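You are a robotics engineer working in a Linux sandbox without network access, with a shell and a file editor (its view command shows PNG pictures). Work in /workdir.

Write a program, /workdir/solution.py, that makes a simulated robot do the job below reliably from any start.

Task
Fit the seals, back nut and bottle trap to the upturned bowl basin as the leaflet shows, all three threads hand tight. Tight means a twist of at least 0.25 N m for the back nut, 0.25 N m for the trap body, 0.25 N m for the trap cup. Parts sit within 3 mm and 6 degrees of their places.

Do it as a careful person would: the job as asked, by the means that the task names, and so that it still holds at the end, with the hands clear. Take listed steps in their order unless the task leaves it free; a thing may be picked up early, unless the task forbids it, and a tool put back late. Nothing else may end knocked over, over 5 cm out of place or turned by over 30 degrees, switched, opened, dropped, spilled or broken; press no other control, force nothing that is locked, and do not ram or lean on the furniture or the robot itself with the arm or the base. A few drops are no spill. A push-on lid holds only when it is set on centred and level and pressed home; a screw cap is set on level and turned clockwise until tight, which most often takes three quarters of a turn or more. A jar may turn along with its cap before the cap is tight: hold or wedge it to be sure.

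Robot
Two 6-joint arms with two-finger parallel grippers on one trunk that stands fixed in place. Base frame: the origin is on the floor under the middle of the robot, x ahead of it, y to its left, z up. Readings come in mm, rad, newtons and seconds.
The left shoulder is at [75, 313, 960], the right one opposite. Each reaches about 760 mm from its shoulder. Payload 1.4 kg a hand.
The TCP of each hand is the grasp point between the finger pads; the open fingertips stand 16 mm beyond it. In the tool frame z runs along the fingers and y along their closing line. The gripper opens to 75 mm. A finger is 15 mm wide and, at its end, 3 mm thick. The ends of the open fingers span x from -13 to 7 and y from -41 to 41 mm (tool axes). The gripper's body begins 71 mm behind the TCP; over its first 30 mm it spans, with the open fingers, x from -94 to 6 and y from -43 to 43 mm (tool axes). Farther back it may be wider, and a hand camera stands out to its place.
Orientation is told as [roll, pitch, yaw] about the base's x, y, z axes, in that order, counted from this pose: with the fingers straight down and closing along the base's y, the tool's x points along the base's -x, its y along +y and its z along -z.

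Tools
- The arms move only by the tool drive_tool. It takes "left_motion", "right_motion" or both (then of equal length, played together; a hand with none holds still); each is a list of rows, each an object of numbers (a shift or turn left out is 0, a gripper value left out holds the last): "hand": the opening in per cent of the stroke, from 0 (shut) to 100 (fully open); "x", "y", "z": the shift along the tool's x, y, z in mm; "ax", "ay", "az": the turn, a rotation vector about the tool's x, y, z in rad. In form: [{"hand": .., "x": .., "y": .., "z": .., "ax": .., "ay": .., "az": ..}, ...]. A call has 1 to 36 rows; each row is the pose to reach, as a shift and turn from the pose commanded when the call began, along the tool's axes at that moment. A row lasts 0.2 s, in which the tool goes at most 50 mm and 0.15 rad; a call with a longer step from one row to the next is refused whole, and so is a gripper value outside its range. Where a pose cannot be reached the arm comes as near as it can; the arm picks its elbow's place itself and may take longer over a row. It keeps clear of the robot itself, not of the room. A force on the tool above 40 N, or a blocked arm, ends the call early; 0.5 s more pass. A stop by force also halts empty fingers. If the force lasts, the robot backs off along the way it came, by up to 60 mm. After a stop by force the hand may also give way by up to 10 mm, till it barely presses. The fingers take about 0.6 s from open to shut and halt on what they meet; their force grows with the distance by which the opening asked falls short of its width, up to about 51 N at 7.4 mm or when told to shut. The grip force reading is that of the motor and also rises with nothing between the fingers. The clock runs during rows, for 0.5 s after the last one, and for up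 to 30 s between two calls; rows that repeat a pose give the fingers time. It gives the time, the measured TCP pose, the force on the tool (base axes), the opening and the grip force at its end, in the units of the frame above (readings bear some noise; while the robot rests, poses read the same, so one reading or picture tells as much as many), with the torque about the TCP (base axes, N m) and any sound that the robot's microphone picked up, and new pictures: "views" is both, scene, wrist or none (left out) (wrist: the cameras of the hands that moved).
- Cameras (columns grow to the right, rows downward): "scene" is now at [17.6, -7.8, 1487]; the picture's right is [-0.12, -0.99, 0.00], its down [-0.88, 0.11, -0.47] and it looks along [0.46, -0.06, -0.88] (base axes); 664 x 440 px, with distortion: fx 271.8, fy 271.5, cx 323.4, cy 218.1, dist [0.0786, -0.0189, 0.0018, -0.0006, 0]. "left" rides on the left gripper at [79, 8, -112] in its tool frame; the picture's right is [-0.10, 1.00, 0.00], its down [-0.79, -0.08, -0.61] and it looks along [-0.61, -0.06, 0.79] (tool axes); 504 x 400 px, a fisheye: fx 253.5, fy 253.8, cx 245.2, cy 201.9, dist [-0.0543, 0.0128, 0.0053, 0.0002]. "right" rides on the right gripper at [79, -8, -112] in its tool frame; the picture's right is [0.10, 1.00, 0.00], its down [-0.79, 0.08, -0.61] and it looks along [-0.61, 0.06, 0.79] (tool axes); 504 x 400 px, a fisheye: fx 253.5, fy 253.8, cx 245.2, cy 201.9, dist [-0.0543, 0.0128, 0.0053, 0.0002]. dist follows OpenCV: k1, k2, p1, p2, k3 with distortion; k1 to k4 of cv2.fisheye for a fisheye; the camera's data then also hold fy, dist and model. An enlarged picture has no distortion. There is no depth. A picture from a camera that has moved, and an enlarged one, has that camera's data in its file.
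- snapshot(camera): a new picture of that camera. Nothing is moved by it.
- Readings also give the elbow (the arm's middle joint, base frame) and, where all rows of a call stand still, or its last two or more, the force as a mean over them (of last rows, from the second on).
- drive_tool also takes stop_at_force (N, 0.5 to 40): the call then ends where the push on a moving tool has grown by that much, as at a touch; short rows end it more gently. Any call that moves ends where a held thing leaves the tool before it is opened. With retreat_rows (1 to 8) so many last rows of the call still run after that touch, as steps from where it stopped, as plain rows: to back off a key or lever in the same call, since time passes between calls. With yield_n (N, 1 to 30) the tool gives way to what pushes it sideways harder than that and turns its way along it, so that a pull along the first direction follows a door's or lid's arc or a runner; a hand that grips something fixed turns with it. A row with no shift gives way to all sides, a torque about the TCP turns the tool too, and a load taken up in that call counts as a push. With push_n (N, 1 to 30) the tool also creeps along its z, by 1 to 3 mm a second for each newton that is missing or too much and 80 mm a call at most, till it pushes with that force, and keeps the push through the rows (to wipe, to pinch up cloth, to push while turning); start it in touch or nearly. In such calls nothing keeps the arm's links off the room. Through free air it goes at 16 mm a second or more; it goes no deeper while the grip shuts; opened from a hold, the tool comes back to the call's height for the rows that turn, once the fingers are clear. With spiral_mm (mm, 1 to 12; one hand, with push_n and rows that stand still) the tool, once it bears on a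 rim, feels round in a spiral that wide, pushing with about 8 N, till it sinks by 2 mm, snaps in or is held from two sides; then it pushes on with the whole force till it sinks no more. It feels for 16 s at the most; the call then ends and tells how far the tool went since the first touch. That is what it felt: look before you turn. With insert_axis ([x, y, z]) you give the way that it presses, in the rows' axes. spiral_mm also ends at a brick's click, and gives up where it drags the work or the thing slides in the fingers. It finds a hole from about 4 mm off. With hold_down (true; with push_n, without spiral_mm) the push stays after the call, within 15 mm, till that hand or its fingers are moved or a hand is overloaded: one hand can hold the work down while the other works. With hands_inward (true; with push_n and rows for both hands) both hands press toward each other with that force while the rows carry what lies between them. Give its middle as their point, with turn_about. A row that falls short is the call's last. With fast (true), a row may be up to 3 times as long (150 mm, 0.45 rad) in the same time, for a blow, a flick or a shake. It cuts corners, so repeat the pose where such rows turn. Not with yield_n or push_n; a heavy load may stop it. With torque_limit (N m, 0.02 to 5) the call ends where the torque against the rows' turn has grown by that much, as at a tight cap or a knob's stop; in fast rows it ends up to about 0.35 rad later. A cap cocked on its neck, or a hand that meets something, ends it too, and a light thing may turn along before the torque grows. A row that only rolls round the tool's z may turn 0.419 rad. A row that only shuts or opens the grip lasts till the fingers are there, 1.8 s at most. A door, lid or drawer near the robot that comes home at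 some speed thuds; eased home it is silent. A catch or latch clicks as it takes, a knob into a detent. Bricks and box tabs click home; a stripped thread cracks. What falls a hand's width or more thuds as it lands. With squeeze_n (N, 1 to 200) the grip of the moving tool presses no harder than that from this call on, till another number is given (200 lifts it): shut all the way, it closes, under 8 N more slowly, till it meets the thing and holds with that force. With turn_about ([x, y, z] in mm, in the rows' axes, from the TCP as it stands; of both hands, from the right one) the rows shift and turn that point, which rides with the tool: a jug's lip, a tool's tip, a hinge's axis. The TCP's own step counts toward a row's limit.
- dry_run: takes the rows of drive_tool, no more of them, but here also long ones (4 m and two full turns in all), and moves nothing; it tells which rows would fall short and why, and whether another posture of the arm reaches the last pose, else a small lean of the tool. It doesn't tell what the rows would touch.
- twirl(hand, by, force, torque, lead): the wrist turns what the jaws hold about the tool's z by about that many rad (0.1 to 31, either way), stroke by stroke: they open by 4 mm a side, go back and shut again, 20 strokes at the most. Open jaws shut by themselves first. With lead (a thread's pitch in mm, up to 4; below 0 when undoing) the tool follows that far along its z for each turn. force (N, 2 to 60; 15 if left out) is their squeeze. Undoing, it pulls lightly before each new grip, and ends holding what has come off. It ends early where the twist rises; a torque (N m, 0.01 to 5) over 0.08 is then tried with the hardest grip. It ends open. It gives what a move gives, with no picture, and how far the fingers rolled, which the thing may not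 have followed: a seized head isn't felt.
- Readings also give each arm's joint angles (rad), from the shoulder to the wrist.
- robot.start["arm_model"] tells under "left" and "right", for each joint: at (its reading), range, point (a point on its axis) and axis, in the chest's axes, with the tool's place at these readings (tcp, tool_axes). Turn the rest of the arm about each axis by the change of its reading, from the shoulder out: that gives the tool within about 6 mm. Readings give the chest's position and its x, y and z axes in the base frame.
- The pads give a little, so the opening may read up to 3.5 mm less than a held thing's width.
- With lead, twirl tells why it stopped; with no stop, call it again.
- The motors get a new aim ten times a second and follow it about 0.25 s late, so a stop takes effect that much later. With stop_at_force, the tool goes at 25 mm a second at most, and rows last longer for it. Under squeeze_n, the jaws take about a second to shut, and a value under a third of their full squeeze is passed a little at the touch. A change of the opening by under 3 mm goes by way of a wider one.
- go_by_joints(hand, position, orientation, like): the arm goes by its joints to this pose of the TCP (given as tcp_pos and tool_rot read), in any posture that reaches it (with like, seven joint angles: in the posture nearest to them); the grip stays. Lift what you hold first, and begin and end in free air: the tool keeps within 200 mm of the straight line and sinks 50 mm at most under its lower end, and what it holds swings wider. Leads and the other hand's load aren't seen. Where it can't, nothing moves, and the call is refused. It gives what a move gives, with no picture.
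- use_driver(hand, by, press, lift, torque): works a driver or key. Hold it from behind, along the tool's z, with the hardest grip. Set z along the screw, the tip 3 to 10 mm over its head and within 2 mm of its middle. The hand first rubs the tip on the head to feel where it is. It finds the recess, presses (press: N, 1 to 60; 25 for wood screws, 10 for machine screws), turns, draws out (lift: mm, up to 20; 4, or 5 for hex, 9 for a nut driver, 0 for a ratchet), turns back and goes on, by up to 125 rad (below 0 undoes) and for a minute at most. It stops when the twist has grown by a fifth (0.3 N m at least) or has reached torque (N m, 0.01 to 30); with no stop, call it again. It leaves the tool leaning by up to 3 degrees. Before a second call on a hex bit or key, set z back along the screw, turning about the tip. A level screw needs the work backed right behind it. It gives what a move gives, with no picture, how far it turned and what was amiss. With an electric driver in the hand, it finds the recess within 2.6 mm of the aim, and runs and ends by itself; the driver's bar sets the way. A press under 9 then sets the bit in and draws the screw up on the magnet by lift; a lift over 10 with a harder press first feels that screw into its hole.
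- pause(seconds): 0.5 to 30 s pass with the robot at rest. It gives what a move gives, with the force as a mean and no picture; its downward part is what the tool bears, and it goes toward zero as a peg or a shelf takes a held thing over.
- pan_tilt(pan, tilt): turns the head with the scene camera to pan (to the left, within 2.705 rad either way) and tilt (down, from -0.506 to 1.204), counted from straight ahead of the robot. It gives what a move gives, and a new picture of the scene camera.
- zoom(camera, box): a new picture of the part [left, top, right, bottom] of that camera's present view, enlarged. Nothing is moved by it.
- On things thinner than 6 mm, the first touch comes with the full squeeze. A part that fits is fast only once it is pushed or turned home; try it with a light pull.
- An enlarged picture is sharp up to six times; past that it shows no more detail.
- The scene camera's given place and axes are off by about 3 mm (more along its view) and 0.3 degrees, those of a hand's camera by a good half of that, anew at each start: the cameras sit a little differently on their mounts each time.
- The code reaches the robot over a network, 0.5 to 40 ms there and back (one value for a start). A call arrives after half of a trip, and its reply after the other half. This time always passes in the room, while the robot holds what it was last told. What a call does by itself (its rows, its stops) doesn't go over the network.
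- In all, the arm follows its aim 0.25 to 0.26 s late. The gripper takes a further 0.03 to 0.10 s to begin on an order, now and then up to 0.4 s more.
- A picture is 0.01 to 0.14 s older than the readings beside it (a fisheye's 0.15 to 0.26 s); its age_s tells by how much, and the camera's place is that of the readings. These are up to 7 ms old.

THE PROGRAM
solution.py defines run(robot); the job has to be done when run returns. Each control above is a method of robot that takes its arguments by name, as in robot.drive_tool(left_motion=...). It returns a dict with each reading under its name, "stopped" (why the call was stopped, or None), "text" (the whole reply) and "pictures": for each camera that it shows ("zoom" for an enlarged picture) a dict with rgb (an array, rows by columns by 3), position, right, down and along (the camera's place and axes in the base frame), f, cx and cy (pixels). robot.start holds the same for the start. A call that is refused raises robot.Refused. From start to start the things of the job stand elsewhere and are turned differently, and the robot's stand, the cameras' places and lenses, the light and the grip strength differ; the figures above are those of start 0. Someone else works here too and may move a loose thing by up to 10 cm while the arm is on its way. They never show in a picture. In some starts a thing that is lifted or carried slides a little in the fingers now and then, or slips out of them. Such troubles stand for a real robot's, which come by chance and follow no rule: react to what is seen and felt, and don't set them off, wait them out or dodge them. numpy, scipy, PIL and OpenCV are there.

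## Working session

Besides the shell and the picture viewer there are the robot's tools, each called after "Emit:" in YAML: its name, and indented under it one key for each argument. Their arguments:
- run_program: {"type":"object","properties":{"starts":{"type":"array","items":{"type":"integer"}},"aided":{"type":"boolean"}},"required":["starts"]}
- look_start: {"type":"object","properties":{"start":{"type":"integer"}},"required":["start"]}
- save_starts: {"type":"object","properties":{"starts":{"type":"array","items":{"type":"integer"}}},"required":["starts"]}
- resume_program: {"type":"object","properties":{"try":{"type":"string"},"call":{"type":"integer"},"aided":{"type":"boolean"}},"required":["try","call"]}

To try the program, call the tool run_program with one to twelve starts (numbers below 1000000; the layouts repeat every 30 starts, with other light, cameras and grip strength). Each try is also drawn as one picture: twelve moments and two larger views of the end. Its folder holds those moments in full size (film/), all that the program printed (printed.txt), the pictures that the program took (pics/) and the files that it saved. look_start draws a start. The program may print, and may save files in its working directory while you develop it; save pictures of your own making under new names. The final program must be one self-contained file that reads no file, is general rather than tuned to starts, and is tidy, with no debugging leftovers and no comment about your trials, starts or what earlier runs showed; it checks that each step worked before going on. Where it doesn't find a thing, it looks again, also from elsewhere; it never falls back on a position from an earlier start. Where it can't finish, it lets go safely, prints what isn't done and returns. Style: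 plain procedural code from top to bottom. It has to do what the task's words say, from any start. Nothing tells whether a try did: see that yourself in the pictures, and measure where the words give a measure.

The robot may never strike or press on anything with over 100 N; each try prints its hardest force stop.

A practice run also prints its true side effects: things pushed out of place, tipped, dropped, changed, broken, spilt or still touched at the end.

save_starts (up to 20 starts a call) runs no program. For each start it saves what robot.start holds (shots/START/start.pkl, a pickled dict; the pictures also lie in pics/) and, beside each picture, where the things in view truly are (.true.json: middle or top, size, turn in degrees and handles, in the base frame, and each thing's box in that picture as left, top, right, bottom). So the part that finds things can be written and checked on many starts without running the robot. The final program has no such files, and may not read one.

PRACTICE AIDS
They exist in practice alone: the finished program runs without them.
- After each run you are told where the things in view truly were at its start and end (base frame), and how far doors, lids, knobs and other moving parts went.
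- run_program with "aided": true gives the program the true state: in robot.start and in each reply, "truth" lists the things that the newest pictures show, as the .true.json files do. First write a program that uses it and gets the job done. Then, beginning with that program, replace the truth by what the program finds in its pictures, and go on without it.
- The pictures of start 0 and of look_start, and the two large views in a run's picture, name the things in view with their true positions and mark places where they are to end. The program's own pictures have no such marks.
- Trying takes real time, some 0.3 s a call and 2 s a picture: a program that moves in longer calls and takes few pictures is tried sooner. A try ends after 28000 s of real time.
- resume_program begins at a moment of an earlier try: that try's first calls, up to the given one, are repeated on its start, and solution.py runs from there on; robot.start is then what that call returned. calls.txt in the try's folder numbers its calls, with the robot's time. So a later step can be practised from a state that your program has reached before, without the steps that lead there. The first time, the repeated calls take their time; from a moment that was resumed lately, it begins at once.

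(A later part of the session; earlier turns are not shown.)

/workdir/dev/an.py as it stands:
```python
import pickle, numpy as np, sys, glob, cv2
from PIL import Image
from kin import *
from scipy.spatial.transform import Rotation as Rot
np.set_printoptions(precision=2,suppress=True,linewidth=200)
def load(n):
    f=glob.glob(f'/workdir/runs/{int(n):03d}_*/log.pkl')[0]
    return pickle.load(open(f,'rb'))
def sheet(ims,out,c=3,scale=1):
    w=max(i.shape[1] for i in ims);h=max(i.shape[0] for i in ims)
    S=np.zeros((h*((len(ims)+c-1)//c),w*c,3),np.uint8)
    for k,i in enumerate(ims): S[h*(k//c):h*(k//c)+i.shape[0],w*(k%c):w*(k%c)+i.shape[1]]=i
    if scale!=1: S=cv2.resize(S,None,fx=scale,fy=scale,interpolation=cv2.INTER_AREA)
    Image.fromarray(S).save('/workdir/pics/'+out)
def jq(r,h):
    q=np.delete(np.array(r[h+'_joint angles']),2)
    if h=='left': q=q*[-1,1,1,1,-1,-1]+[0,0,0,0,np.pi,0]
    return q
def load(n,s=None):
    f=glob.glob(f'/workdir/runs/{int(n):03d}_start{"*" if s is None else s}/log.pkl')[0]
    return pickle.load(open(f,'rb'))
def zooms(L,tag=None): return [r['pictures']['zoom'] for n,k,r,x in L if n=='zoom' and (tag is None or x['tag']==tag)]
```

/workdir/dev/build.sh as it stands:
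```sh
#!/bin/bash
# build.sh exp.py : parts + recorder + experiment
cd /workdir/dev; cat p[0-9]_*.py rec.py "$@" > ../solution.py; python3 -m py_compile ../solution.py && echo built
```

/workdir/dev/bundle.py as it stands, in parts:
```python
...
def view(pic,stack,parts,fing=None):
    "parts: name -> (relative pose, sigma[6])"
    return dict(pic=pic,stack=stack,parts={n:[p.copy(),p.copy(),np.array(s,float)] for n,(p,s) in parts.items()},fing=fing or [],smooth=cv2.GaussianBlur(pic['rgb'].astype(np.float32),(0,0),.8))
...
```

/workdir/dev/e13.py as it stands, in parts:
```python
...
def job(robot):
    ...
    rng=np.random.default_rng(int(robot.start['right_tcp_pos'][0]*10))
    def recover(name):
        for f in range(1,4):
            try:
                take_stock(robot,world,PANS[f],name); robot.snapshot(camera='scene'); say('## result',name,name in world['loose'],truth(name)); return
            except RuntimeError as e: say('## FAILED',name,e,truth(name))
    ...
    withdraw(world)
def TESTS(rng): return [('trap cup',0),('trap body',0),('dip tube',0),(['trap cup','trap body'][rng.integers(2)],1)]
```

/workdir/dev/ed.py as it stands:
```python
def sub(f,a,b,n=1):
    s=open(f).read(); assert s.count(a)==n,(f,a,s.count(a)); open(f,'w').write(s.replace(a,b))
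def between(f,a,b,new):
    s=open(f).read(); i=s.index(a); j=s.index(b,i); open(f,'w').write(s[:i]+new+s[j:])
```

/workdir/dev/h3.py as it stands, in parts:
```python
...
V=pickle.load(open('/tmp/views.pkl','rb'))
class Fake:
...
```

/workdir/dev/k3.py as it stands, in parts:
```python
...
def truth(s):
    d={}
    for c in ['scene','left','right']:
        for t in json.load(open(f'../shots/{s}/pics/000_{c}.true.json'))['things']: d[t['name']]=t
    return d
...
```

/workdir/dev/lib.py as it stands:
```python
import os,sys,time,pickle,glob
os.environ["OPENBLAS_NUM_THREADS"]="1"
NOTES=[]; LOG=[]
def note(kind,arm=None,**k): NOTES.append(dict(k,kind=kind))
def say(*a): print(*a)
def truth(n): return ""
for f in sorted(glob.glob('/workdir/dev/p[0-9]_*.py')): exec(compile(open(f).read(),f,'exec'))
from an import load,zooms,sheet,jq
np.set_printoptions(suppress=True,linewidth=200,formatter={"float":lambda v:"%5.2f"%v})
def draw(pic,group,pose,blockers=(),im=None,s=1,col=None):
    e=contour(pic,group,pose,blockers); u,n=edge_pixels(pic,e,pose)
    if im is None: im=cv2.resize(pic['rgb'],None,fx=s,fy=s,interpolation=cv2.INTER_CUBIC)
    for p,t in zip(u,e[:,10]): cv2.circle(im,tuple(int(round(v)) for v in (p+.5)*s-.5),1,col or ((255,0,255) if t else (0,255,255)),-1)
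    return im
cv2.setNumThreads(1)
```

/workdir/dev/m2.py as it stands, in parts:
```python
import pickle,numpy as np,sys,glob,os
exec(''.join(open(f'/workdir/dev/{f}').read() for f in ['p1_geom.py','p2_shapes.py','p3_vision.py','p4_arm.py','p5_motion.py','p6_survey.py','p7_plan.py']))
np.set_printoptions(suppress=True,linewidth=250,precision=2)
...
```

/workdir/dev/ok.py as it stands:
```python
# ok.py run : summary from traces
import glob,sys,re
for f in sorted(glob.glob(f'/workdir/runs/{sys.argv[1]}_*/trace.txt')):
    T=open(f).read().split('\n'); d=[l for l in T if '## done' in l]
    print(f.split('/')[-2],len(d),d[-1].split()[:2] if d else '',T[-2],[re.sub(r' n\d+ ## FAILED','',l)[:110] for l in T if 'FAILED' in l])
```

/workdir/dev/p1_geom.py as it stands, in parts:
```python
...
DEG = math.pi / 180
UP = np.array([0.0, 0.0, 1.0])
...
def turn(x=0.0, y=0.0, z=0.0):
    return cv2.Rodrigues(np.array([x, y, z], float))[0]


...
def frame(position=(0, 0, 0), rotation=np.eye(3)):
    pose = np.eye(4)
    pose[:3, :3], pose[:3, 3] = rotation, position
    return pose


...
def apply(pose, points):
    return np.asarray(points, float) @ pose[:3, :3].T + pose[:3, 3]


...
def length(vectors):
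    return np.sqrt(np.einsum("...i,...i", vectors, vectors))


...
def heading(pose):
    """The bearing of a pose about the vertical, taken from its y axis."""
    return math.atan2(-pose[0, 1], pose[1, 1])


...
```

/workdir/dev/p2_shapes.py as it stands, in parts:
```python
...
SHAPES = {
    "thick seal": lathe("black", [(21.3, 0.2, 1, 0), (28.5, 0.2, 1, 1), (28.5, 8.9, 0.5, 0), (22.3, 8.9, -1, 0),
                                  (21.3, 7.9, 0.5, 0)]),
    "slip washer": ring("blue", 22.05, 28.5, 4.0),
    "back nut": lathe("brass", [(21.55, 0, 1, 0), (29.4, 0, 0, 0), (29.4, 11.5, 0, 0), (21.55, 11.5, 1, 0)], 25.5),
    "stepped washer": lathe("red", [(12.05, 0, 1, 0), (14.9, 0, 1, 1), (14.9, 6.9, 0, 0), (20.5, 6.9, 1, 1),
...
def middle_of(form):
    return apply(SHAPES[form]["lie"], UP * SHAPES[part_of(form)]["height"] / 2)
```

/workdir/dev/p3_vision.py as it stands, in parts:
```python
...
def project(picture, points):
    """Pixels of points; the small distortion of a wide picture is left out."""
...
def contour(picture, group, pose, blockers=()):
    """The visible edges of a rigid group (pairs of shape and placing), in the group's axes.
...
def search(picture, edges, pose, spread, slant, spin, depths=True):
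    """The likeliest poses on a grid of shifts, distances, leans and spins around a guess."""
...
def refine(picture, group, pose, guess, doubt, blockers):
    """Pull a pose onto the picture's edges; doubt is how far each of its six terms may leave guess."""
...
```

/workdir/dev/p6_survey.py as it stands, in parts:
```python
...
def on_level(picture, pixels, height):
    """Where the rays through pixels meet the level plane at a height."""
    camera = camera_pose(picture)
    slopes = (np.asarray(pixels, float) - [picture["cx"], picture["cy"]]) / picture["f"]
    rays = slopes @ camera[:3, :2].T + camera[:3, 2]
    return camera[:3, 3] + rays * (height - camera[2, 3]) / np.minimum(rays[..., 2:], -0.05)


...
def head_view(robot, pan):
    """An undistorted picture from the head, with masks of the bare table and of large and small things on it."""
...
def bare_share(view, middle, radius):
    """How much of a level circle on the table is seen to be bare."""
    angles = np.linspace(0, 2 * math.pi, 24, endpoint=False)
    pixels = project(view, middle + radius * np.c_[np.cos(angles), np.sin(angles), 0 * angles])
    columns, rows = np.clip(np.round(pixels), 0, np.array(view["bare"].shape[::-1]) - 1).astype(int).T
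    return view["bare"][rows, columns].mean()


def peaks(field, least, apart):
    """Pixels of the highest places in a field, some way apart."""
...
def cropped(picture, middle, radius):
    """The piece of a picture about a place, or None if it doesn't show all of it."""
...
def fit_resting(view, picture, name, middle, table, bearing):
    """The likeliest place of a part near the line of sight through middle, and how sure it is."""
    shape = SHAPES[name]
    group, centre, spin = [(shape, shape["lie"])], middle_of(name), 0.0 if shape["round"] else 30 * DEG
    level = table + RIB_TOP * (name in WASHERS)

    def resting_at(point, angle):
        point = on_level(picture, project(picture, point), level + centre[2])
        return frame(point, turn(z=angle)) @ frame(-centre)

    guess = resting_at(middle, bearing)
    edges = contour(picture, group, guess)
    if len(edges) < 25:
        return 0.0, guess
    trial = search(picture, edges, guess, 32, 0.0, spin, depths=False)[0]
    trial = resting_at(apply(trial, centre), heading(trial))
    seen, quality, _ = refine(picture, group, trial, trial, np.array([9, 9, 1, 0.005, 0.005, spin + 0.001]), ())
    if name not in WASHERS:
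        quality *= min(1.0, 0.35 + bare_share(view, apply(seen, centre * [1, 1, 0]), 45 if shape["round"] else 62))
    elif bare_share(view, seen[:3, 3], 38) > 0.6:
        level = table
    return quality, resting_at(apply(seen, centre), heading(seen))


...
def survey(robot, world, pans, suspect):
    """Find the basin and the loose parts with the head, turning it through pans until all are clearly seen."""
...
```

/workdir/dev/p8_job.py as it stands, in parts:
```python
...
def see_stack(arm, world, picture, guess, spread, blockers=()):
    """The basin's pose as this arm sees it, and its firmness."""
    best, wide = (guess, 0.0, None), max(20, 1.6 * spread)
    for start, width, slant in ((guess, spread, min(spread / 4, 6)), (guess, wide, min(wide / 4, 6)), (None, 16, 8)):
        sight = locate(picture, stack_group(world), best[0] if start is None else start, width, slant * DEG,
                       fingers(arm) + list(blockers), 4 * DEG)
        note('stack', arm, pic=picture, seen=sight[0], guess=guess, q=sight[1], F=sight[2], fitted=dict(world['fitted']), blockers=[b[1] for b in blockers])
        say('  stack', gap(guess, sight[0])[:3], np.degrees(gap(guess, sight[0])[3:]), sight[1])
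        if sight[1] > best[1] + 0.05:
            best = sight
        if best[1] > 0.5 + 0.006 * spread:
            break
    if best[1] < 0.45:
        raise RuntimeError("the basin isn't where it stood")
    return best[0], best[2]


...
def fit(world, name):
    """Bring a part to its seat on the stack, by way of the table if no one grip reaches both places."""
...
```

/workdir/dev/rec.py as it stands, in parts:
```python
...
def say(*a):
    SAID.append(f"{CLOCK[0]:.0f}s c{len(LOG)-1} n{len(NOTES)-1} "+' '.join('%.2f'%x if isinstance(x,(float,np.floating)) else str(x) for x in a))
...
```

Emit:
run_program:
  starts: [330,331,332,344,349,351,353,354,356,357,299,339]
  aided: true

```text
start 330: the program ran to its end; ended at 1391 s after 631 calls; force stops 0; side effects: none; picture: runs/034_start330/film.png
truly, at the start (base frame, mm): thick seal middle [587.0, 323.0, 729.0], turned 126.0 degrees; slip washer middle [470.0, 298.0, 742.0], turned -93.0 degrees; stepped washer middle [465.0, 223.0, 745.0], turned -93.0 degrees; dip tube middle [515.0, -248.0, 756.0], turned 88.0 degrees; cup seal middle [461.0, 148.0, 742.0], turned -93.0 degrees; back nut middle [639.0, 197.0, 731.0], turned 86.0 degrees; trap body middle [376.0, -239.0, 758.0], turned -27.0 degrees; trap cup middle [466.0, -437.0, 751.0], turned 5.0 degrees; washer board middle [465.0, 223.0, 732.0], turned -93.0 degrees; bowl basin middle [535.0, -50.0, 782.0], turned -90.0 degrees
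truly, at the end (base frame, mm): thick seal middle [534.0, -50.0, 803.0], turned 85.0 degrees; slip washer middle [535.0, -51.0, 810.0], turned -84.0 degrees; stepped washer middle [535.0, -50.0, 837.0], turned -74.0 degrees; dip tube middle [536.0, -50.0, 892.0], turned 107.0 degrees; cup seal middle [534.0, -51.0, 883.0], turned -109.0 degrees; back nut middle [535.0, -50.0, 818.0], turned 39.0 degrees; trap body middle [537.0, -44.0, 864.0], turned -18.0 degrees; trap cup middle [535.0, -50.0, 911.0], turned 44.0 degrees
Trouble at the step fit (trap cup): it isn't where it lay.
All parts are seen in their seats, and all three threads were felt to be tight.

start 331: the program ran to its end; ended at 1339 s after 600 calls; force stops 0; side effects: none; picture: runs/034_start331/film.png
truly, at the start (base frame, mm): thick seal middle [693.0, 251.0, 729.0], turned 141.0 degrees; slip washer middle [438.0, 249.0, 742.0], turned -80.0 degrees; stepped washer middle [451.0, 175.0, 745.0], turned -80.0 degrees; dip tube middle [648.0, -455.0, 756.0], turned -11.0 degrees; cup seal middle [464.0, 102.0, 742.0], turned -80.0 degrees; back nut middle [355.0, -138.0, 731.0], turned -86.0 degrees; trap body middle [461.0, -448.0, 758.0], turned 115.0 degrees; trap cup middle [578.0, -390.0, 751.0], turned -117.0 degrees; washer board middle [451.0, 175.0, 732.0], turned -80.0 degrees; bowl basin middle [535.0, -150.0, 782.0], turned -90.0 degrees
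truly, at the end (base frame, mm): thick seal middle [534.0, -150.0, 803.0], turned 101.0 degrees; slip washer middle [535.0, -151.0, 810.0], turned -86.0 degrees; stepped washer middle [534.0, -150.0, 837.0], turned -120.0 degrees; dip tube middle [535.0, -150.0, 892.0], turned 18.0 degrees; cup seal middle [535.0, -150.0, 883.0], turned -116.0 degrees; back nut middle [535.0, -150.0, 818.0], turned -77.0 degrees; trap body middle [533.0, -156.0, 864.0], turned 161.0 degrees; trap cup middle [535.0, -150.0, 911.0], turned -96.0 degrees
Trouble at the step fit (trap body): it isn't where it lay.
All parts are seen in their seats, and all three threads were felt to be tight.

start 332: the program ran to its end; ended at 1434 s after 664 calls; force stops 0; side effects: none; picture: runs/034_start332/film.png
truly, at the start (base frame, mm): thick seal middle [550.0, 207.0, 729.0], turned 109.0 degrees; slip washer middle [435.0, 193.0, 742.0], turned -96.0 degrees; stepped washer middle [427.0, 118.0, 745.0], turned -96.0 degrees; dip tube middle [491.0, -416.0, 756.0], turned -31.0 degrees; cup seal middle [419.0, 43.0, 742.0], turned -96.0 degrees; back nut middle [597.0, 13.0, 731.0], turned -120.0 degrees; trap body middle [488.0, -611.0, 758.0], turned 56.0 degrees; trap cup middle [751.0, -444.0, 751.0], turned 53.0 degrees; bowl basin middle [535.0, -200.0, 782.0], turned -90.0 degrees; washer board middle [427.0, 118.0, 732.0], turned -96.0 degrees
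truly, at the end (base frame, mm): thick seal middle [535.0, -200.0, 803.0], turned 38.0 degrees; slip washer middle [534.0, -200.0, 810.0], turned -136.0 degrees; stepped washer middle [533.0, -200.0, 837.0], turned -137.0 degrees; dip tube middle [534.0, -201.0, 892.0], turned -4.0 degrees; cup seal middle [534.0, -200.0, 883.0], turned -129.0 degrees; back nut middle [534.0, -200.0, 818.0], turned -148.0 degrees; trap body middle [528.0, -201.0, 864.0], turned 94.0 degrees; trap cup middle [534.0, -200.0, 911.0], turned 58.0 degrees
Trouble at the step fit (trap body): it isn't where it lay.
All parts are seen in their seats, and all three threads were felt to be tight.

start 344: the program ran to its end; ended at 1506 s after 726 calls; force stops 0; side effects: none; picture: runs/034_start344/film.png
truly, at the start (base frame, mm): thick seal middle [515.0, 323.0, 729.0], turned -178.0 degrees; slip washer middle [558.0, 196.0, 742.0], turned -100.0 degrees; stepped washer middle [545.0, 122.0, 745.0], turned -100.0 degrees; dip tube middle [662.0, -445.0, 756.0], turned 115.0 degrees; cup seal middle [532.0, 48.0, 742.0], turned -100.0 degrees; back nut middle [711.0, 217.0, 731.0], turned 2.0 degrees; trap body middle [587.0, -355.0, 758.0], turned 115.0 degrees; trap cup middle [471.0, -381.0, 751.0], turned 179.0 degrees; bowl basin middle [585.0, -150.0, 782.0], turned -90.0 degrees
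truly, at the end (base frame, mm): thick seal middle [584.0, -150.0, 803.0], turned 141.0 degrees; slip washer middle [585.0, -150.0, 810.0], turned -88.0 degrees; dip tube middle [585.0, -150.0, 892.0], turned 143.0 degrees; cup seal middle [584.0, -150.0, 883.0], turned -119.0 degrees; back nut middle [584.0, -150.0, 818.0], turned -18.0 degrees; trap body middle [580.0, -155.0, 864.0], turned 135.0 degrees; trap cup middle [584.0, -150.0, 911.0], turned -164.0 degrees
All parts are seen in their seats, and all three threads were felt to be tight.

start 349: the program ran to its end; ended at 1329 s after 625 calls; force stops 0; side effects: none; picture: runs/034_start349/film.png
truly, at the start (base frame, mm): thick seal middle [665.0, 129.0, 729.0], turned -163.0 degrees; slip washer middle [508.0, 212.0, 742.0], turned -96.0 degrees; stepped washer middle [501.0, 137.0, 745.0], turned -96.0 degrees; dip tube middle [654.0, -325.0, 756.0], turned -148.0 degrees; cup seal middle [494.0, 63.0, 742.0], turned -96.0 degrees; back nut middle [355.0, -16.0, 731.0], turned 150.0 degrees; trap body middle [546.0, -368.0, 758.0], turned -51.0 degrees; trap cup middle [594.0, -539.0, 751.0], turned -151.0 degrees; washer board middle [501.0, 137.0, 732.0], turned -96.0 degrees; bowl basin middle [535.0, -150.0, 782.0], turned -90.0 degrees
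truly, at the end (base frame, mm): thick seal middle [535.0, -150.0, 803.0], turned -154.0 degrees; slip washer middle [535.0, -151.0, 810.0], turned -87.0 degrees; stepped washer middle [535.0, -150.0, 837.0], turned -127.0 degrees; cup seal middle [534.0, -150.0, 883.0], turned -117.0 degrees; back nut middle [535.0, -150.0, 818.0], turned 98.0 degrees; trap body middle [538.0, -145.0, 864.0], turned -34.0 degrees; trap cup middle [535.0, -150.0, 911.0], turned -120.0 degrees
All parts are seen in their seats, and all three threads were felt to be tight.

start 351: the program ran to its end; ended at 1453 s after 638 calls; force stops 0; side effects: none; picture: runs/034_start351/film.png
truly, at the start (base frame, mm): thick seal middle [603.0, 182.0, 729.0], turned 122.0 degrees; slip washer middle [430.0, 307.0, 742.0], turned -77.0 degrees; stepped washer middle [447.0, 234.0, 745.0], turned -77.0 degrees; dip tube middle [419.0, -545.0, 756.0], turned -176.0 degrees; cup seal middle [464.0, 161.0, 742.0], turned -77.0 degrees; back nut middle [351.0, 32.0, 731.0], turned -84.0 degrees; trap body middle [560.0, -347.0, 758.0], turned 81.0 degrees; trap cup middle [389.0, -367.0, 751.0], turned -112.0 degrees; washer board middle [447.0, 234.0, 732.0], turned -77.0 degrees; bowl basin middle [535.0, -100.0, 782.0], turned -90.0 degrees
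truly, at the end (base frame, mm): thick seal middle [534.0, -101.0, 803.0], turned 123.0 degrees; slip washer middle [534.0, -101.0, 810.0], turned -85.0 degrees; stepped washer middle [535.0, -101.0, 837.0], turned -79.0 degrees; dip tube middle [535.0, -100.0, 892.0], turned -129.0 degrees; cup seal middle [535.0, -100.0, 883.0], turned -117.0 degrees; back nut middle [535.0, -100.0, 818.0], turned -137.0 degrees; trap body middle [529.0, -102.0, 864.0], turned 100.0 degrees; trap cup middle [535.0, -100.0, 911.0], turned -94.0 degrees; washer board middle [447.0, 234.0, 732.0], turned -77.0 degrees
Trouble at the step tighten (trap cup): the basin isn't where it stood.
All parts are seen in their seats, and all three threads were felt to be tight.

start 353: the program ran to its end; ended at 1335 s after 625 calls; force stops 0; side effects: none; picture: runs/034_start353/film.png
truly, at the start (base frame, mm): thick seal middle [504.0, 275.0, 729.0], turned 87.0 degrees; slip washer middle [381.0, 273.0, 742.0], turned -93.0 degrees; stepped washer middle [377.0, 198.0, 745.0], turned -93.0 degrees; dip tube middle [545.0, -485.0, 756.0], turned -133.0 degrees; cup seal middle [373.0, 123.0, 742.0], turned -93.0 degrees; back nut middle [633.0, 174.0, 731.0], turned 158.0 degrees; trap body middle [462.0, -308.0, 758.0], turned -76.0 degrees; trap cup middle [626.0, -298.0, 751.0], turned -127.0 degrees; washer board middle [377.0, 198.0, 732.0], turned -93.0 degrees; bowl basin middle [535.0, -100.0, 782.0], turned -90.0 degrees
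truly, at the end (base frame, mm): thick seal middle [534.0, -101.0, 803.0], turned 77.0 degrees; slip washer middle [534.0, -101.0, 810.0], turned -86.0 degrees; stepped washer middle [534.0, -100.0, 837.0], turned -134.0 degrees; dip tube middle [535.0, -101.0, 892.0], turned -94.0 degrees; cup seal middle [535.0, -100.0, 883.0], turned -118.0 degrees; back nut middle [534.0, -100.0, 818.0], turned 101.0 degrees; trap body middle [540.0, -98.0, 864.0], turned -65.0 degrees; trap cup middle [534.0, -100.0, 911.0], turned -117.0 degrees; washer board middle [377.0, 198.0, 732.0], turned -93.0 degrees
All parts are seen in their seats, and all three threads were felt to be tight.

start 354: the program ran to its end; ended at 1317 s after 577 calls; force stops 0; side effects: none; picture: runs/034_start354/film.png
truly, at the start (base frame, mm): thick seal middle [639.0, 74.0, 729.0], turned 6.0 degrees; slip washer middle [395.0, 280.0, 742.0], turned -72.0 degrees; stepped washer middle [418.0, 209.0, 745.0], turned -72.0 degrees; dip tube middle [680.0, -308.0, 756.0], turned -86.0 degrees; cup seal middle [441.0, 138.0, 742.0], turned -72.0 degrees; back nut middle [545.0, 132.0, 731.0], turned -12.0 degrees; trap body middle [423.0, -328.0, 758.0], turned -140.0 degrees; trap cup middle [459.0, -477.0, 751.0], turned -65.0 degrees; washer board middle [418.0, 209.0, 732.0], turned -72.0 degrees; bowl basin middle [535.0, -100.0, 782.0], turned -90.0 degrees
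truly, at the end (base frame, mm): thick seal middle [534.0, -101.0, 803.0], turned -13.0 degrees; slip washer middle [534.0, -101.0, 810.0], turned -87.0 degrees; stepped washer middle [535.0, -100.0, 837.0], turned -122.0 degrees; dip tube middle [535.0, -100.0, 892.0], turned -68.0 degrees; cup seal middle [534.0, -99.0, 883.0], turned -118.0 degrees; back nut middle [534.0, -100.0, 818.0], turned -75.0 degrees; trap body middle [539.0, -104.0, 864.0], turned -129.0 degrees; trap cup middle [534.0, -100.0, 911.0], turned -35.0 degrees; washer board middle [418.0, 209.0, 732.0], turned -72.0 degrees
All parts are seen in their seats, and all three threads were felt to be tight.

start 356: the program ran to its end; ended at 1353 s after 611 calls; force stops 0; side effects: none; picture: runs/034_start356/film.png
truly, at the start (base frame, mm): thick seal middle [582.0, 129.0, 729.0], turned -167.0 degrees; slip washer middle [392.0, 269.0, 742.0], turned -69.0 degrees; stepped washer middle [419.0, 199.0, 745.0], turned -69.0 degrees; dip tube middle [490.0, -278.0, 756.0], turned 9.0 degrees; cup seal middle [446.0, 129.0, 742.0], turned -69.0 degrees; back nut middle [358.0, -158.0, 731.0], turned -65.0 degrees; trap body middle [500.0, -438.0, 758.0], turned 48.0 degrees; trap cup middle [565.0, -306.0, 751.0], turned -71.0 degrees; washer board middle [419.0, 199.0, 732.0], turned -69.0 degrees; bowl basin middle [535.0, -100.0, 782.0], turned -90.0 degrees
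truly, at the end (base frame, mm): thick seal middle [534.0, -101.0, 803.0], turned -154.0 degrees; slip washer middle [534.0, -101.0, 810.0], turned -84.0 degrees; stepped washer middle [534.0, -101.0, 837.0], turned -117.0 degrees; dip tube middle [535.0, -100.0, 892.0], turned 26.0 degrees; cup seal middle [534.0, -101.0, 883.0], turned -118.0 degrees; back nut middle [534.0, -101.0, 818.0], turned -80.0 degrees; trap body middle [528.0, -99.0, 864.0], turned 78.0 degrees; trap cup middle [534.0, -101.0, 911.0], turned -64.0 degrees; washer board middle [419.0, 199.0, 732.0], turned -69.0 degrees
Trouble at the step fit (thick seal): it isn't where it lay.
All parts are seen in their seats, and all three threads were felt to be tight.

start 357: the program ran to its end; ended at 1385 s after 656 calls; force stops 0; side effects: none; picture: runs/034_start357/film.png
truly, at the start (base frame, mm): thick seal middle [562.0, 283.0, 729.0], turned -18.0 degrees; slip washer middle [458.0, 302.0, 742.0], turned -96.0 degrees; stepped washer middle [450.0, 228.0, 745.0], turned -96.0 degrees; dip tube middle [373.0, -360.0, 756.0], turned -44.0 degrees; cup seal middle [442.0, 153.0, 742.0], turned -96.0 degrees; back nut middle [580.0, 159.0, 731.0], turned -61.0 degrees; trap body middle [494.0, -265.0, 758.0], turned 63.0 degrees; trap cup middle [491.0, -439.0, 751.0], turned 113.0 degrees; washer board middle [450.0, 228.0, 732.0], turned -96.0 degrees; bowl basin middle [535.0, -50.0, 782.0], turned -90.0 degrees
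truly, at the end (base frame, mm): thick seal middle [535.0, -50.0, 803.0], turned -59.0 degrees; slip washer middle [535.0, -50.0, 810.0], turned -86.0 degrees; stepped washer middle [534.0, -49.0, 837.0], turned -79.0 degrees; dip tube middle [536.0, -51.0, 892.0], turned -5.0 degrees; cup seal middle [534.0, -50.0, 883.0], turned -106.0 degrees; back nut middle [535.0, -50.0, 818.0], turned -78.0 degrees; trap body middle [529.0, -49.0, 864.0], turned 82.0 degrees; trap cup middle [535.0, -50.0, 911.0], turned 154.0 degrees; washer board middle [450.0, 228.0, 732.0], turned -96.0 degrees
All parts are seen in their seats, and all three threads were felt to be tight.

start 299: the program ran to its end; ended at 1357 s after 591 calls; force stops 0; side effects: none; picture: runs/034_start299/film.png
truly, at the start (base frame, mm): thick seal middle [412.0, 195.0, 729.0], turned -64.0 degrees; slip washer middle [212.0, 258.0, 742.0], turned -46.0 degrees; stepped washer middle [264.0, 204.0, 745.0], turned -46.0 degrees; dip tube middle [358.0, -77.0, 756.0], turned -135.0 degrees; cup seal middle [316.0, 150.0, 742.0], turned -46.0 degrees; back nut middle [284.0, 37.0, 731.0], turned 126.0 degrees; trap body middle [699.0, -133.0, 758.0], turned -178.0 degrees; trap cup middle [684.0, -262.0, 751.0], turned -130.0 degrees; washer board middle [264.0, 204.0, 732.0], turned -46.0 degrees; bowl basin middle [520.0, 25.0, 782.0], turned -45.0 degrees
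truly, at the end (base frame, mm): thick seal middle [519.0, 24.0, 803.0], turned -94.0 degrees; slip washer middle [518.0, 25.0, 810.0], turned 27.0 degrees; stepped washer middle [519.0, 25.0, 837.0], turned -127.0 degrees; dip tube middle [519.0, 24.0, 892.0], turned -118.0 degrees; cup seal middle [519.0, 25.0, 883.0], turned 11.0 degrees; back nut middle [519.0, 25.0, 818.0], turned 170.0 degrees; trap body middle [521.0, 19.0, 864.0], turned -166.0 degrees; trap cup middle [519.0, 25.0, 911.0], turned -101.0 degrees; washer board middle [264.0, 204.0, 732.0], turned -46.0 degrees
All parts are seen in their seats, and all three threads were felt to be tight.

start 339: the program ran to its end; ended at 1381 s after 597 calls; force stops 0; side effects: none; picture: runs/034_start339/film.png
truly, at the start (base frame, mm): thick seal middle [373.0, 169.0, 729.0], turned -126.0 degrees; slip washer middle [489.0, 153.0, 742.0], turned -89.0 degrees; stepped washer middle [491.0, 78.0, 745.0], turned -89.0 degrees; dip tube middle [507.0, -568.0, 756.0], turned 143.0 degrees; cup seal middle [492.0, 3.0, 742.0], turned -89.0 degrees; back nut middle [614.0, 79.0, 731.0], turned -143.0 degrees; trap body middle [355.0, -216.0, 758.0], turned 115.0 degrees; trap cup middle [578.0, -478.0, 751.0], turned -13.0 degrees; bowl basin middle [535.0, -200.0, 782.0], turned -90.0 degrees; washer board middle [491.0, 78.0, 732.0], turned -89.0 degrees
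truly, at the end (base frame, mm): thick seal middle [535.0, -200.0, 803.0], turned -177.0 degrees; slip washer middle [535.0, -200.0, 810.0], turned -135.0 degrees; stepped washer middle [534.0, -200.0, 837.0], turned -129.0 degrees; dip tube middle [535.0, -201.0, 892.0], turned -178.0 degrees; cup seal middle [535.0, -200.0, 883.0], turned -127.0 degrees; back nut middle [535.0, -200.0, 818.0], turned -148.0 degrees; trap body middle [528.0, -201.0, 864.0], turned 94.0 degrees; trap cup middle [535.0, -200.0, 911.0], turned 10.0 degrees
Trouble at the step fit (back nut): it isn't where it lay.
Trouble at the step fit (back nut): stopped in row 10 (left hand): the held thing left the tool; the commanded pose is now the measured one.
All parts are seen in their seats, and all three threads were felt to be tight.
```

```bash
cd /workdir/dev; python3 ok.py 34; grep -c ok /tmp/o0 /tmp/o1; grep -v ' ok' /tmp/o0 /tmp/o1; pgrep -f h4.py
```

```text
/tmp/o0:36
/tmp/o1:38
/tmp/o0:39 trap cup 180  on its side q0.60 d155 BAD
/tmp/o0:51 trap body 90 NONE
/tmp/o0:64 trap body 90  q0.44 d95 BAD
/tmp/o0:97 trap cup 90  on its side q0.63 d114 BAD
/tmp/o0:108 trap body 90  q0.41 d658 BAD
/tmp/o0:110 trap body 90  on its side q0.59 d268 BAD
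/tmp/o1:29 trap cup 90  on its side q0.56 d166 BAD
/tmp/o1:63 trap body 90  q0.42 d94 BAD
/tmp/o1:89 dip tube 90  on its side q0.58 d56 BAD
/tmp/o1:103 trap cup 90 NONE
/tmp/o1:104 trap cup 90 NONE
/tmp/o1:114 dip tube 0  on its side q0.51 d631 BAD
10002
```

```bash
cd /workdir/dev; cat ok.py; python3 ok.py 034; grep -n -B14 -A12 FAILED ../runs/034_start351/trace.txt | cut -c1-190; cat > h5.py <<'E'
from h3 import *
import lib
ims=[]
for j,n in ((108,'trap body'),(110,'trap body')):
    v=V[j]; w={'fitted':{},'board':np.zeros((0,4))}; survey(Fake(v),w,[0],n); view=w['view']
    im=view['rgb'].copy(); im[view['small']>0,0]=255
    for p in peaks(cv2.GaussianBlur(np.float32(view["small"]), (0, 0), 16 * view["per_mm"]), 0.25, 42 * view["per_mm"]): cv2.circle(im,p,2,(255,255,0),-1)
    cv2.circle(im,tuple(project(view,np.array(v['truth'][n]['centre'])).astype(int)),18,(0,255,255),1); ims.append(im)
    print({k:(t['centre'],t['tilt']) for k,t in v['truth'].items() if k in ('trap cup','trap body','dip tube')})
sheet(ims,'a.png',2,1)
E
rm -f ../pics/a.png; python3 h5.py | cut -c1-600
```

```text
# ok.py run : summary from traces
import glob,sys,re
for f in sorted(glob.glob(f'/workdir/runs/{sys.argv[1]}_*/trace.txt')):
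    T=open(f).read().split('\n'); d=[l for l in T if '## done' in l]
    print(f.split('/')[-2],len(d),d[-1].split()[:2] if d else '',T[-2],[re.sub(r' n\d+ ## FAILED','',l)[:110] for l in T if 'FAILED' in l])
034_start299 13 ['1342s', 'c582'] cpu 242 []
034_start330 13 ['1376s', 'c622'] cpu 246 ["1073s c479 fit trap cup it isn't where it lay"]
034_start331 13 ['1324s', 'c591'] cpu 233 ["630s c283 fit trap body it isn't where it lay"]
034_start332 13 ['1420s', 'c655'] cpu 288 ["620s c269 fit trap body it isn't where it lay"]
034_start339 13 ['1367s', 'c588'] cpu 267 ["250s c100 fit back nut it isn't where it lay", '308s c125 fit back nut stopped in row 10 (left hand): the held thing left the tool; the commanded pose is now ']
034_start344 13 ['1493s', 'c717'] cpu 229 []
034_start349 13 ['1315s', 'c616'] cpu 205 []
034_start351 13 ['1435s', 'c629'] cpu 288 ["1388s c610 tighten trap cup the basin isn't where it stood"]
034_start353 13 ['1321s', 'c616'] cpu 219 []
034_start354 13 ['1303s', 'c568'] cpu 261 []
034_start356 13 ['1339s', 'c602'] cpu 246 ["89s c30 fit thick seal it isn't where it lay"]
034_start357 13 ['1371s', 'c647'] cpu 225 []
459-1365s c598 n167    stroke 12 [70.05 -17.08 1068.58] 159.80 T[535.0, -100.0] z160 yaw-72 tilt0
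460-1372s c602 n168   stack [-0.92 -1.29 -0.13] [-0.49 0.52 0.02] 0.48
461-1372s c602 n169   stack [-1.08 -1.40 -0.19] [-0.57 0.61 0.10] 0.48
462-1372s c602 n170   stack [-1.04 -1.46 -0.49] [-0.70 0.63 0.12] 0.49
463-1372s c602 n171   fitted trap cup [0.09 -0.01 158.73] 12.80 0.76 T[535.0, -100.0] z160 yaw-72 tilt0
464-1380s c603 n171   grip 56.00 54.70
465-1381s c604 n171    step 64.90 0.00 0.13 ([535.0, -100.0], -90.0)
466-1383s c605 n171    step 59.84 0.15 0.13 ([535.0, -100.0], -90.0)
467-1384s c606 n171    step 55.46 0.31 0.13 ([535.0, -100.0], -90.0)
468-1386s c607 n171    step 51.36 0.48 0.13 ([535.0, -100.0], -90.0)
469-1386s c607 n171    stroke 13 [70.23 51.36 1087.46] 159.80 T[535.0, -100.0] z160 yaw-91 tilt0
470-1388s c610 n172   stack [-0.97 1.43 1.62] [0.41 -0.00 -0.15] 0.44
471-1388s c610 n173   stack [-1.59 1.36 0.04] [-0.09 0.65 -0.05] 0.47
472-1388s c610 n174   stack [-1.58 1.36 0.02] [-0.10 0.65 -0.08] 0.48
473:1388s c610 n174 ## FAILED tighten trap cup the basin isn't where it stood
474-1397s c614 n174   travel right [230.43 -500.25 1006.00] 4 34.66
475-1405s c619 n176 survey 0.10 [535.40 -97.04 717.35]  | {}
476-1405s c619 n176 # strokes trap cup right [40.00 70.00 -20.00]
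477-1405s c619 n176   travel right [533.47 -102.34 968.41] 2 35.50
478-1414s c621 n177   stack [1.10 -3.52 1.13] [-0.78 0.21 0.11] 0.53
479-1414s c621 n178   stack [1.11 -3.53 1.21] [-0.77 0.19 0.12] 0.53
480-1414s c621 n179   stack [1.11 -3.54 1.20] [-0.77 0.19 0.12] 0.53
481-1414s c621 n180   fitted trap cup [0.10 0.16 158.02] 82.70 0.69 T[535.0, -100.0] z160 yaw-91 tilt0
482-1423s c623 n181   stack [-1.20 1.08 -0.63] [-0.32 0.15 0.85] 0.49
483-1423s c623 n182   stack [-1.21 1.08 -0.70] [-0.35 0.16 0.85] 0.49
484-1423s c623 n183   stack [-1.19 1.07 -0.70] [-0.35 0.16 1.01] 0.49
485-1423s c623 n184   fitted trap cup [0.01 -0.06 158.71] 82.02 0.74 T[535.0, -100.0] z160 yaw-91 tilt0
survey 0 [534.84 -47.33 722.25] thick seal 607 172 h0 q0.91; slip washer 420 325 h0 q0.74; back nut 530 231 h-8 q0.96; stepped washer 405 251 h0 q0.80; trap body 562 155 h0 q0.41; dip tube 386 -140 h0 q0.83; cup seal 390 177 h-0 q0.88; trap cup 520 -269 h-0 q0.50 | {'trap body': 0.41, 'trap body on its side': 0.54, 'trap body upside down': 0.41}
{'dip tube': ([387.0, -143.0, 756.0], 180), 'trap body': ([537.0, -503.0, 751.0], 90), 'trap cup': ([522.0, -273.0, 754.0], 90)}
survey 0 [534.84 -47.38 722.27] thick seal 607 172 h0 q0.91; slip washer 420 325 h0 q0.72; back nut 530 231 h-8 q0.96; stepped washer 405 251 h0 q0.83; dip tube 386 -140 h0 q0.83; cup seal 390 177 h-0 q0.88; trap body on its side 532 -304 h-163 q0.59 | {'trap body': 0.41, 'trap body on its side': 0.59, 'trap body upside down': 0.41}
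{'dip tube': ([387.0, -143.0, 756.0], 180), 'trap body': ([316.0, -446.0, 751.0], 90), 'trap cup': ([522.0, -273.0, 754.0], 90)}
```

View /workdir/pics/a.png

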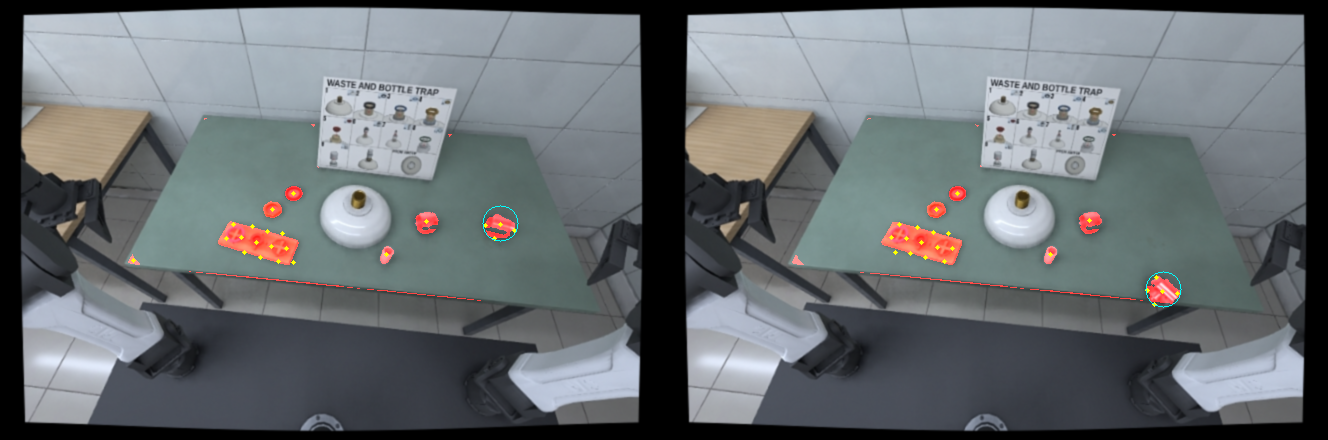

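```bash
cd /workdir/dev; python3 - <<'E'
import glob,re,numpy as np
rows=[]
for f in sorted(glob.glob('/workdir/runs/03[24]_*/trace.txt')+glob.glob('/workdir/runs/028_*/trace.txt')):
    last=None; step=''
    best={}
    for l in open(f):
        if '## done' in l: step=' '.join(l.split()[5:8])
        m=re.match(r'\d+s c(\d+) n(\d+)   stack \[(.*?)\] \[(.*?)\] (\S+)',l)
        if m: best.setdefault(m[1],[]).append((float(m[5]),m[2],np.linalg.norm(np.array(m[3].split(),float)),step))
    for c,v in best.items(): rows.append((max(v)[0],f.split('/')[-2],v))
rows.sort(key=lambda r:r[0]); q=np.array([r[0] for r in rows]); print(len(q),np.percentile(q,[.1,.5,1,5,25,50,90]))
for r in rows[:14]: print(r[1],[(a,b,round(c,1)) for a,b,c,d in r[2]],r[2][0][3])
print('wrong first fits:',sorted([(v[0][0],r[0]) for r in rows for v in [r[2]] if len(v)>1 and abs(v[0][2]-max(v)[2])>3])[::-1][:25])
E
rm -f ../pics/a.png; python3 vn.py 34 351 172r 174 179
```

```text
2369 [0.48 0.49 0.51 0.55 0.64 0.72 0.84]
028_start213 [(0.46, '85', np.float64(2.0)), (0.47, '86', np.float64(2.1)), (0.46, '87', np.float64(2.1))] fit stepped washer
034_start351 [(0.46, '164', np.float64(1.1)), (0.47, '165', np.float64(1.0)), (0.47, '166', np.float64(1.1))] fit trap cup
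032_start275 [(0.48, '79', np.float64(6.0)), (0.48, '80', np.float64(6.1)), (0.48, '81', np.float64(6.1))] fit stepped washer
032_start275 [(0.48, '163', np.float64(2.4)), (0.47, '164', np.float64(2.5)), (0.48, '165', np.float64(3.8))] fit trap cup
034_start351 [(0.48, '73', np.float64(3.2)), (0.44, '74', np.float64(3.2)), (0.48, '75', np.float64(3.2))] fit stepped washer
034_start351 [(0.47, '160', np.float64(0.9)), (0.48, '161', np.float64(1.2)), (0.48, '162', np.float64(0.8))] fit trap cup
034_start351 [(0.44, '172', np.float64(2.4)), (0.47, '173', np.float64(2.1)), (0.48, '174', np.float64(2.1))] fit trap cup
028_start213 [(0.49, '97', np.float64(1.3)), (0.49, '98', np.float64(1.2)), (0.48, '99', np.float64(1.2))] fit stepped washer
028_start239 [(0.49, '59', np.float64(1.6)), (0.49, '60', np.float64(1.6)), (0.49, '61', np.float64(1.7))] fit back nut
032_start275 [(0.49, '96', np.float64(0.6)), (0.48, '97', np.float64(0.7)), (0.49, '98', np.float64(0.8))] fit trap body
032_start275 [(0.48, '167', np.float64(1.0)), (0.48, '168', np.float64(1.0)), (0.49, '169', np.float64(1.2))] fit trap cup
034_start351 [(0.49, '156', np.float64(1.1)), (0.49, '157', np.float64(1.1)), (0.49, '158', np.float64(1.1))] fit trap cup
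034_start351 [(0.48, '168', np.float64(1.6)), (0.48, '169', np.float64(1.8)), (0.49, '170', np.float64(1.9))] fit trap cup
034_start351 [(0.49, '181', np.float64(1.7)), (0.49, '182', np.float64(1.8)), (0.49, '183', np.float64(1.7))] fit trap cup
wrong first fits: [(0.23, 0.83), (0.22, 0.85), (0.21, 0.83)]
```

View /workdir/pics/a.png

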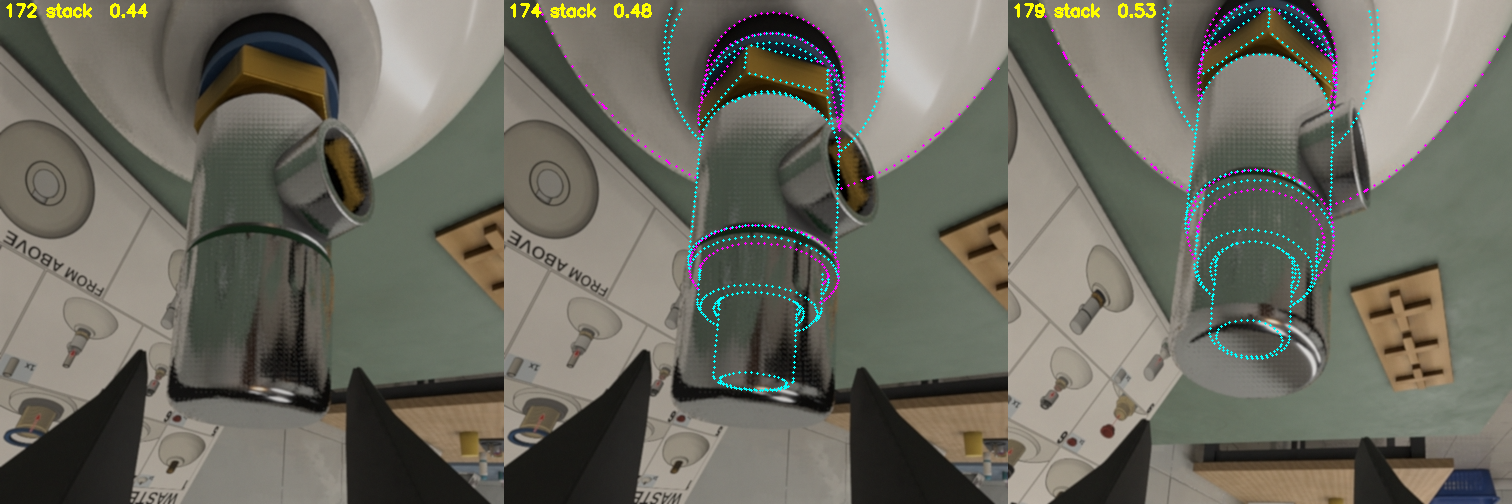

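```bash
cd /workdir/dev; python3 - <<'E'
from ed import *
sub('p8_job.py','''    if best[1] < 0.45:
        raise RuntimeError("the basin isn't where it stood")''','''    if best[1] < 0.36:
        raise RuntimeError("the basin isn't where it stood")''')
E
cat > h6.py <<'E'
from h3 import *
for j in (108,51):
    v=V[j]; view=head_view(Fake(v),0); c=np.array(v['truth']['trap body']['centre'])+[4,0,0]
    for spot in peaks(cv2.GaussianBlur(np.float32(view["small"]), (0, 0), 16 * view["per_mm"]), 0.25, 42 * view["per_mm"]):
        m=on_level(view,spot,737)
        if length((m-c)[:2])>70: continue
        p=next(filter(None,(cropped(z,m,72) for b,z in v['zooms'])),None)
        print(j,m-c,bare_share(view,c*[1,1,0]+UP*722,62),np.array([fit_resting(view,p,'trap body on its side',m,722.3,b)[0] for b in np.arange(0,360,30)*DEG]))
E
python3 h6.py
```

```text
108 [ 1.57 -5.59 -14.00] 0.9166666666666666 [ 0.40  0.42  0.40  0.36  0.33  0.45  0.51  0.48  0.38  0.40  0.38  0.41]
108 [-7.13 43.00 -14.00] 0.9166666666666666 [ 0.34  0.37  0.30  0.32  0.33  0.39  0.34  0.39  0.38  0.40  0.35  0.34]
108 [-16.86 -44.19 -14.00] 0.9166666666666666 [ 0.30  0.39  0.39  0.36  0.30  0.36  0.43  0.34  0.39  0.34  0.36  0.33]
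108 [-52.79 25.29 -14.00] 0.9166666666666666 [ 0.40  0.35  0.32  0.34  0.42  0.46  0.39  0.34  0.34  0.34  0.34  0.40]
51 [ 3.69 -2.58 -14.00] 0.7916666666666666 [ 0.45  0.45  0.44  0.42  0.43  0.42  0.44  0.45  0.74  0.75  0.45  0.40]
51 [10.63 38.03 -14.00] 0.7916666666666666 [ 0.48  0.42  0.40  0.47  0.47  0.40  0.40  0.38  0.44  0.45  0.43  0.41]
51 [-41.23 22.64 -14.00] 0.7916666666666666 [ 0.45  0.42  0.42  0.32  0.33  0.48  0.45  0.45  0.42  0.36  0.35  0.33]
51 [51.00 -26.71 -14.00] 0.7916666666666666 [ 0.39  0.36  0.38  0.32  0.32  0.41  0.38  0.39  0.47  0.41  0.31  0.36]
51 [-31.83 -19.70 -14.00] 0.7916666666666666 [ 0.34  0.49  0.41  0.48  0.36  0.44  0.48  0.38  0.52  0.76  0.39  0.40]
```

```bash
cd /workdir/dev; cat > h7.py <<'E'
from h3 import *
j=108; name='trap body on its side'
v=V[j]; view=head_view(Fake(v),0); c=np.array(v['truth']['trap body']['centre'])+[4,0,0]
m=c+[1.57,-5.59,-14]; picture=next(filter(None,(cropped(z,m,72) for b,z in v['zooms'])),None)
shape = SHAPES[name]; group, centre, spin = [(shape, shape["lie"])], middle_of(name), 30 * DEG
def resting_at(point, angle):
    point = on_level(picture, project(picture, point), 722.3 + centre[2])
    return frame(point, turn(z=angle)) @ frame(-centre)
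for b in (150,180):
    guess=resting_at(m,b*DEG); edges=contour(picture,group,guess)
    for t in search(picture, edges, guess, 32, 0.0, spin, depths=False):
        t=resting_at(apply(t, centre), heading(t))
        seen,q,_=refine(picture, group, t, t, np.array([9, 9, 1, 0.005, 0.005, spin + 0.001]), ())
        print(b,apply(t,centre)-c,heading(t)/DEG,apply(seen,centre)-c,heading(seen)/DEG,q)
E
python3 h7.py
```

```text
150 [-15.03  5.19 -1.20] 165.0 [-15.25  5.43 -1.17] 165.56795684615585 0.45791749642357016
150 [-13.27  4.56 -1.20] 172.5 [-11.58  4.16 -1.33] 168.87944442801427 0.6836992392729098
150 [-16.68  4.34 -1.20] 157.5 [-15.51  4.61 -1.11] 160.57333929403416 0.42778676749167294
150 [-10.76  5.38 -1.20] 180.0 [-11.09  6.18 -1.16] 178.8464842276023 0.42342328040110944
150 [-22.07  3.71 -1.20] 150.0 [-22.30  4.87 -1.20] 150.1381662711943 0.39477294087232545
180 [-14.63  5.15 -1.20] 165.0 [-14.30  5.33 -1.15] 166.91633805192083 0.4706684367011666
180 [-12.93  5.20 -1.20] 172.5 [-11.51  4.10 -1.29] 168.37570859916792 0.7050729832260885
180 [-16.27  4.39 -1.20] 157.5 [-15.20  4.79 -1.18] 161.10240141243267 0.43948431246842345
180 [-13.20  5.81 -1.20] 180.0 [-13.38  5.64 -1.23] 178.42450542542943 0.4838847204717412
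180 [-20.94  6.00 -1.20] 150.0 [-20.95  6.49 -1.19] 150.28508117696867 0.43962307254166466
```

```bash
cd /workdir/dev; python3 - <<'E'
from ed import *
sub('p6_survey.py','''    trial = search(picture, edges, guess, 32, 0.0, spin, depths=False)[0]
    trial = resting_at(apply(trial, centre), heading(trial))
    seen, quality, _ = refine(picture, group, trial, trial, np.array([9, 9, 1, 0.005, 0.005, spin + 0.001]), ())
''','''    trials = search(picture, edges, guess, 32, 0.0, spin, depths=False)[:1 if shape["round"] else 2]
    trials = [resting_at(apply(trial, centre), heading(trial)) for trial in trials]
    doubt = np.array([9, 9, 1, 0.005, 0.005, spin + 0.001])
    seen, quality, _ = max((refine(picture, group, trial, trial, doubt, ()) for trial in trials), key=lambda fit: fit[1])
''')
sub('e13.py',"return [('trap cup',0),('trap body',0),('dip tube',0),(['trap cup','trap body'][rng.integers(2)],1)]","return [('trap cup',0),('trap body',0),('trap cup',0)]")
sub('e13.py',"    def recover(name):\n        for f in range(1,4):","    def recover(name):\n        for f in range(1,3):")
sub('e13.py',"say('## result',name,name in world['loose'],truth(name)); return","say('## result',name,name in world['loose'],truth(name)); return True")
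sub('e13.py',"        recover(name)\n","        if not recover(name): break\n")
E
./build.sh e13.py
```

```text
built
```

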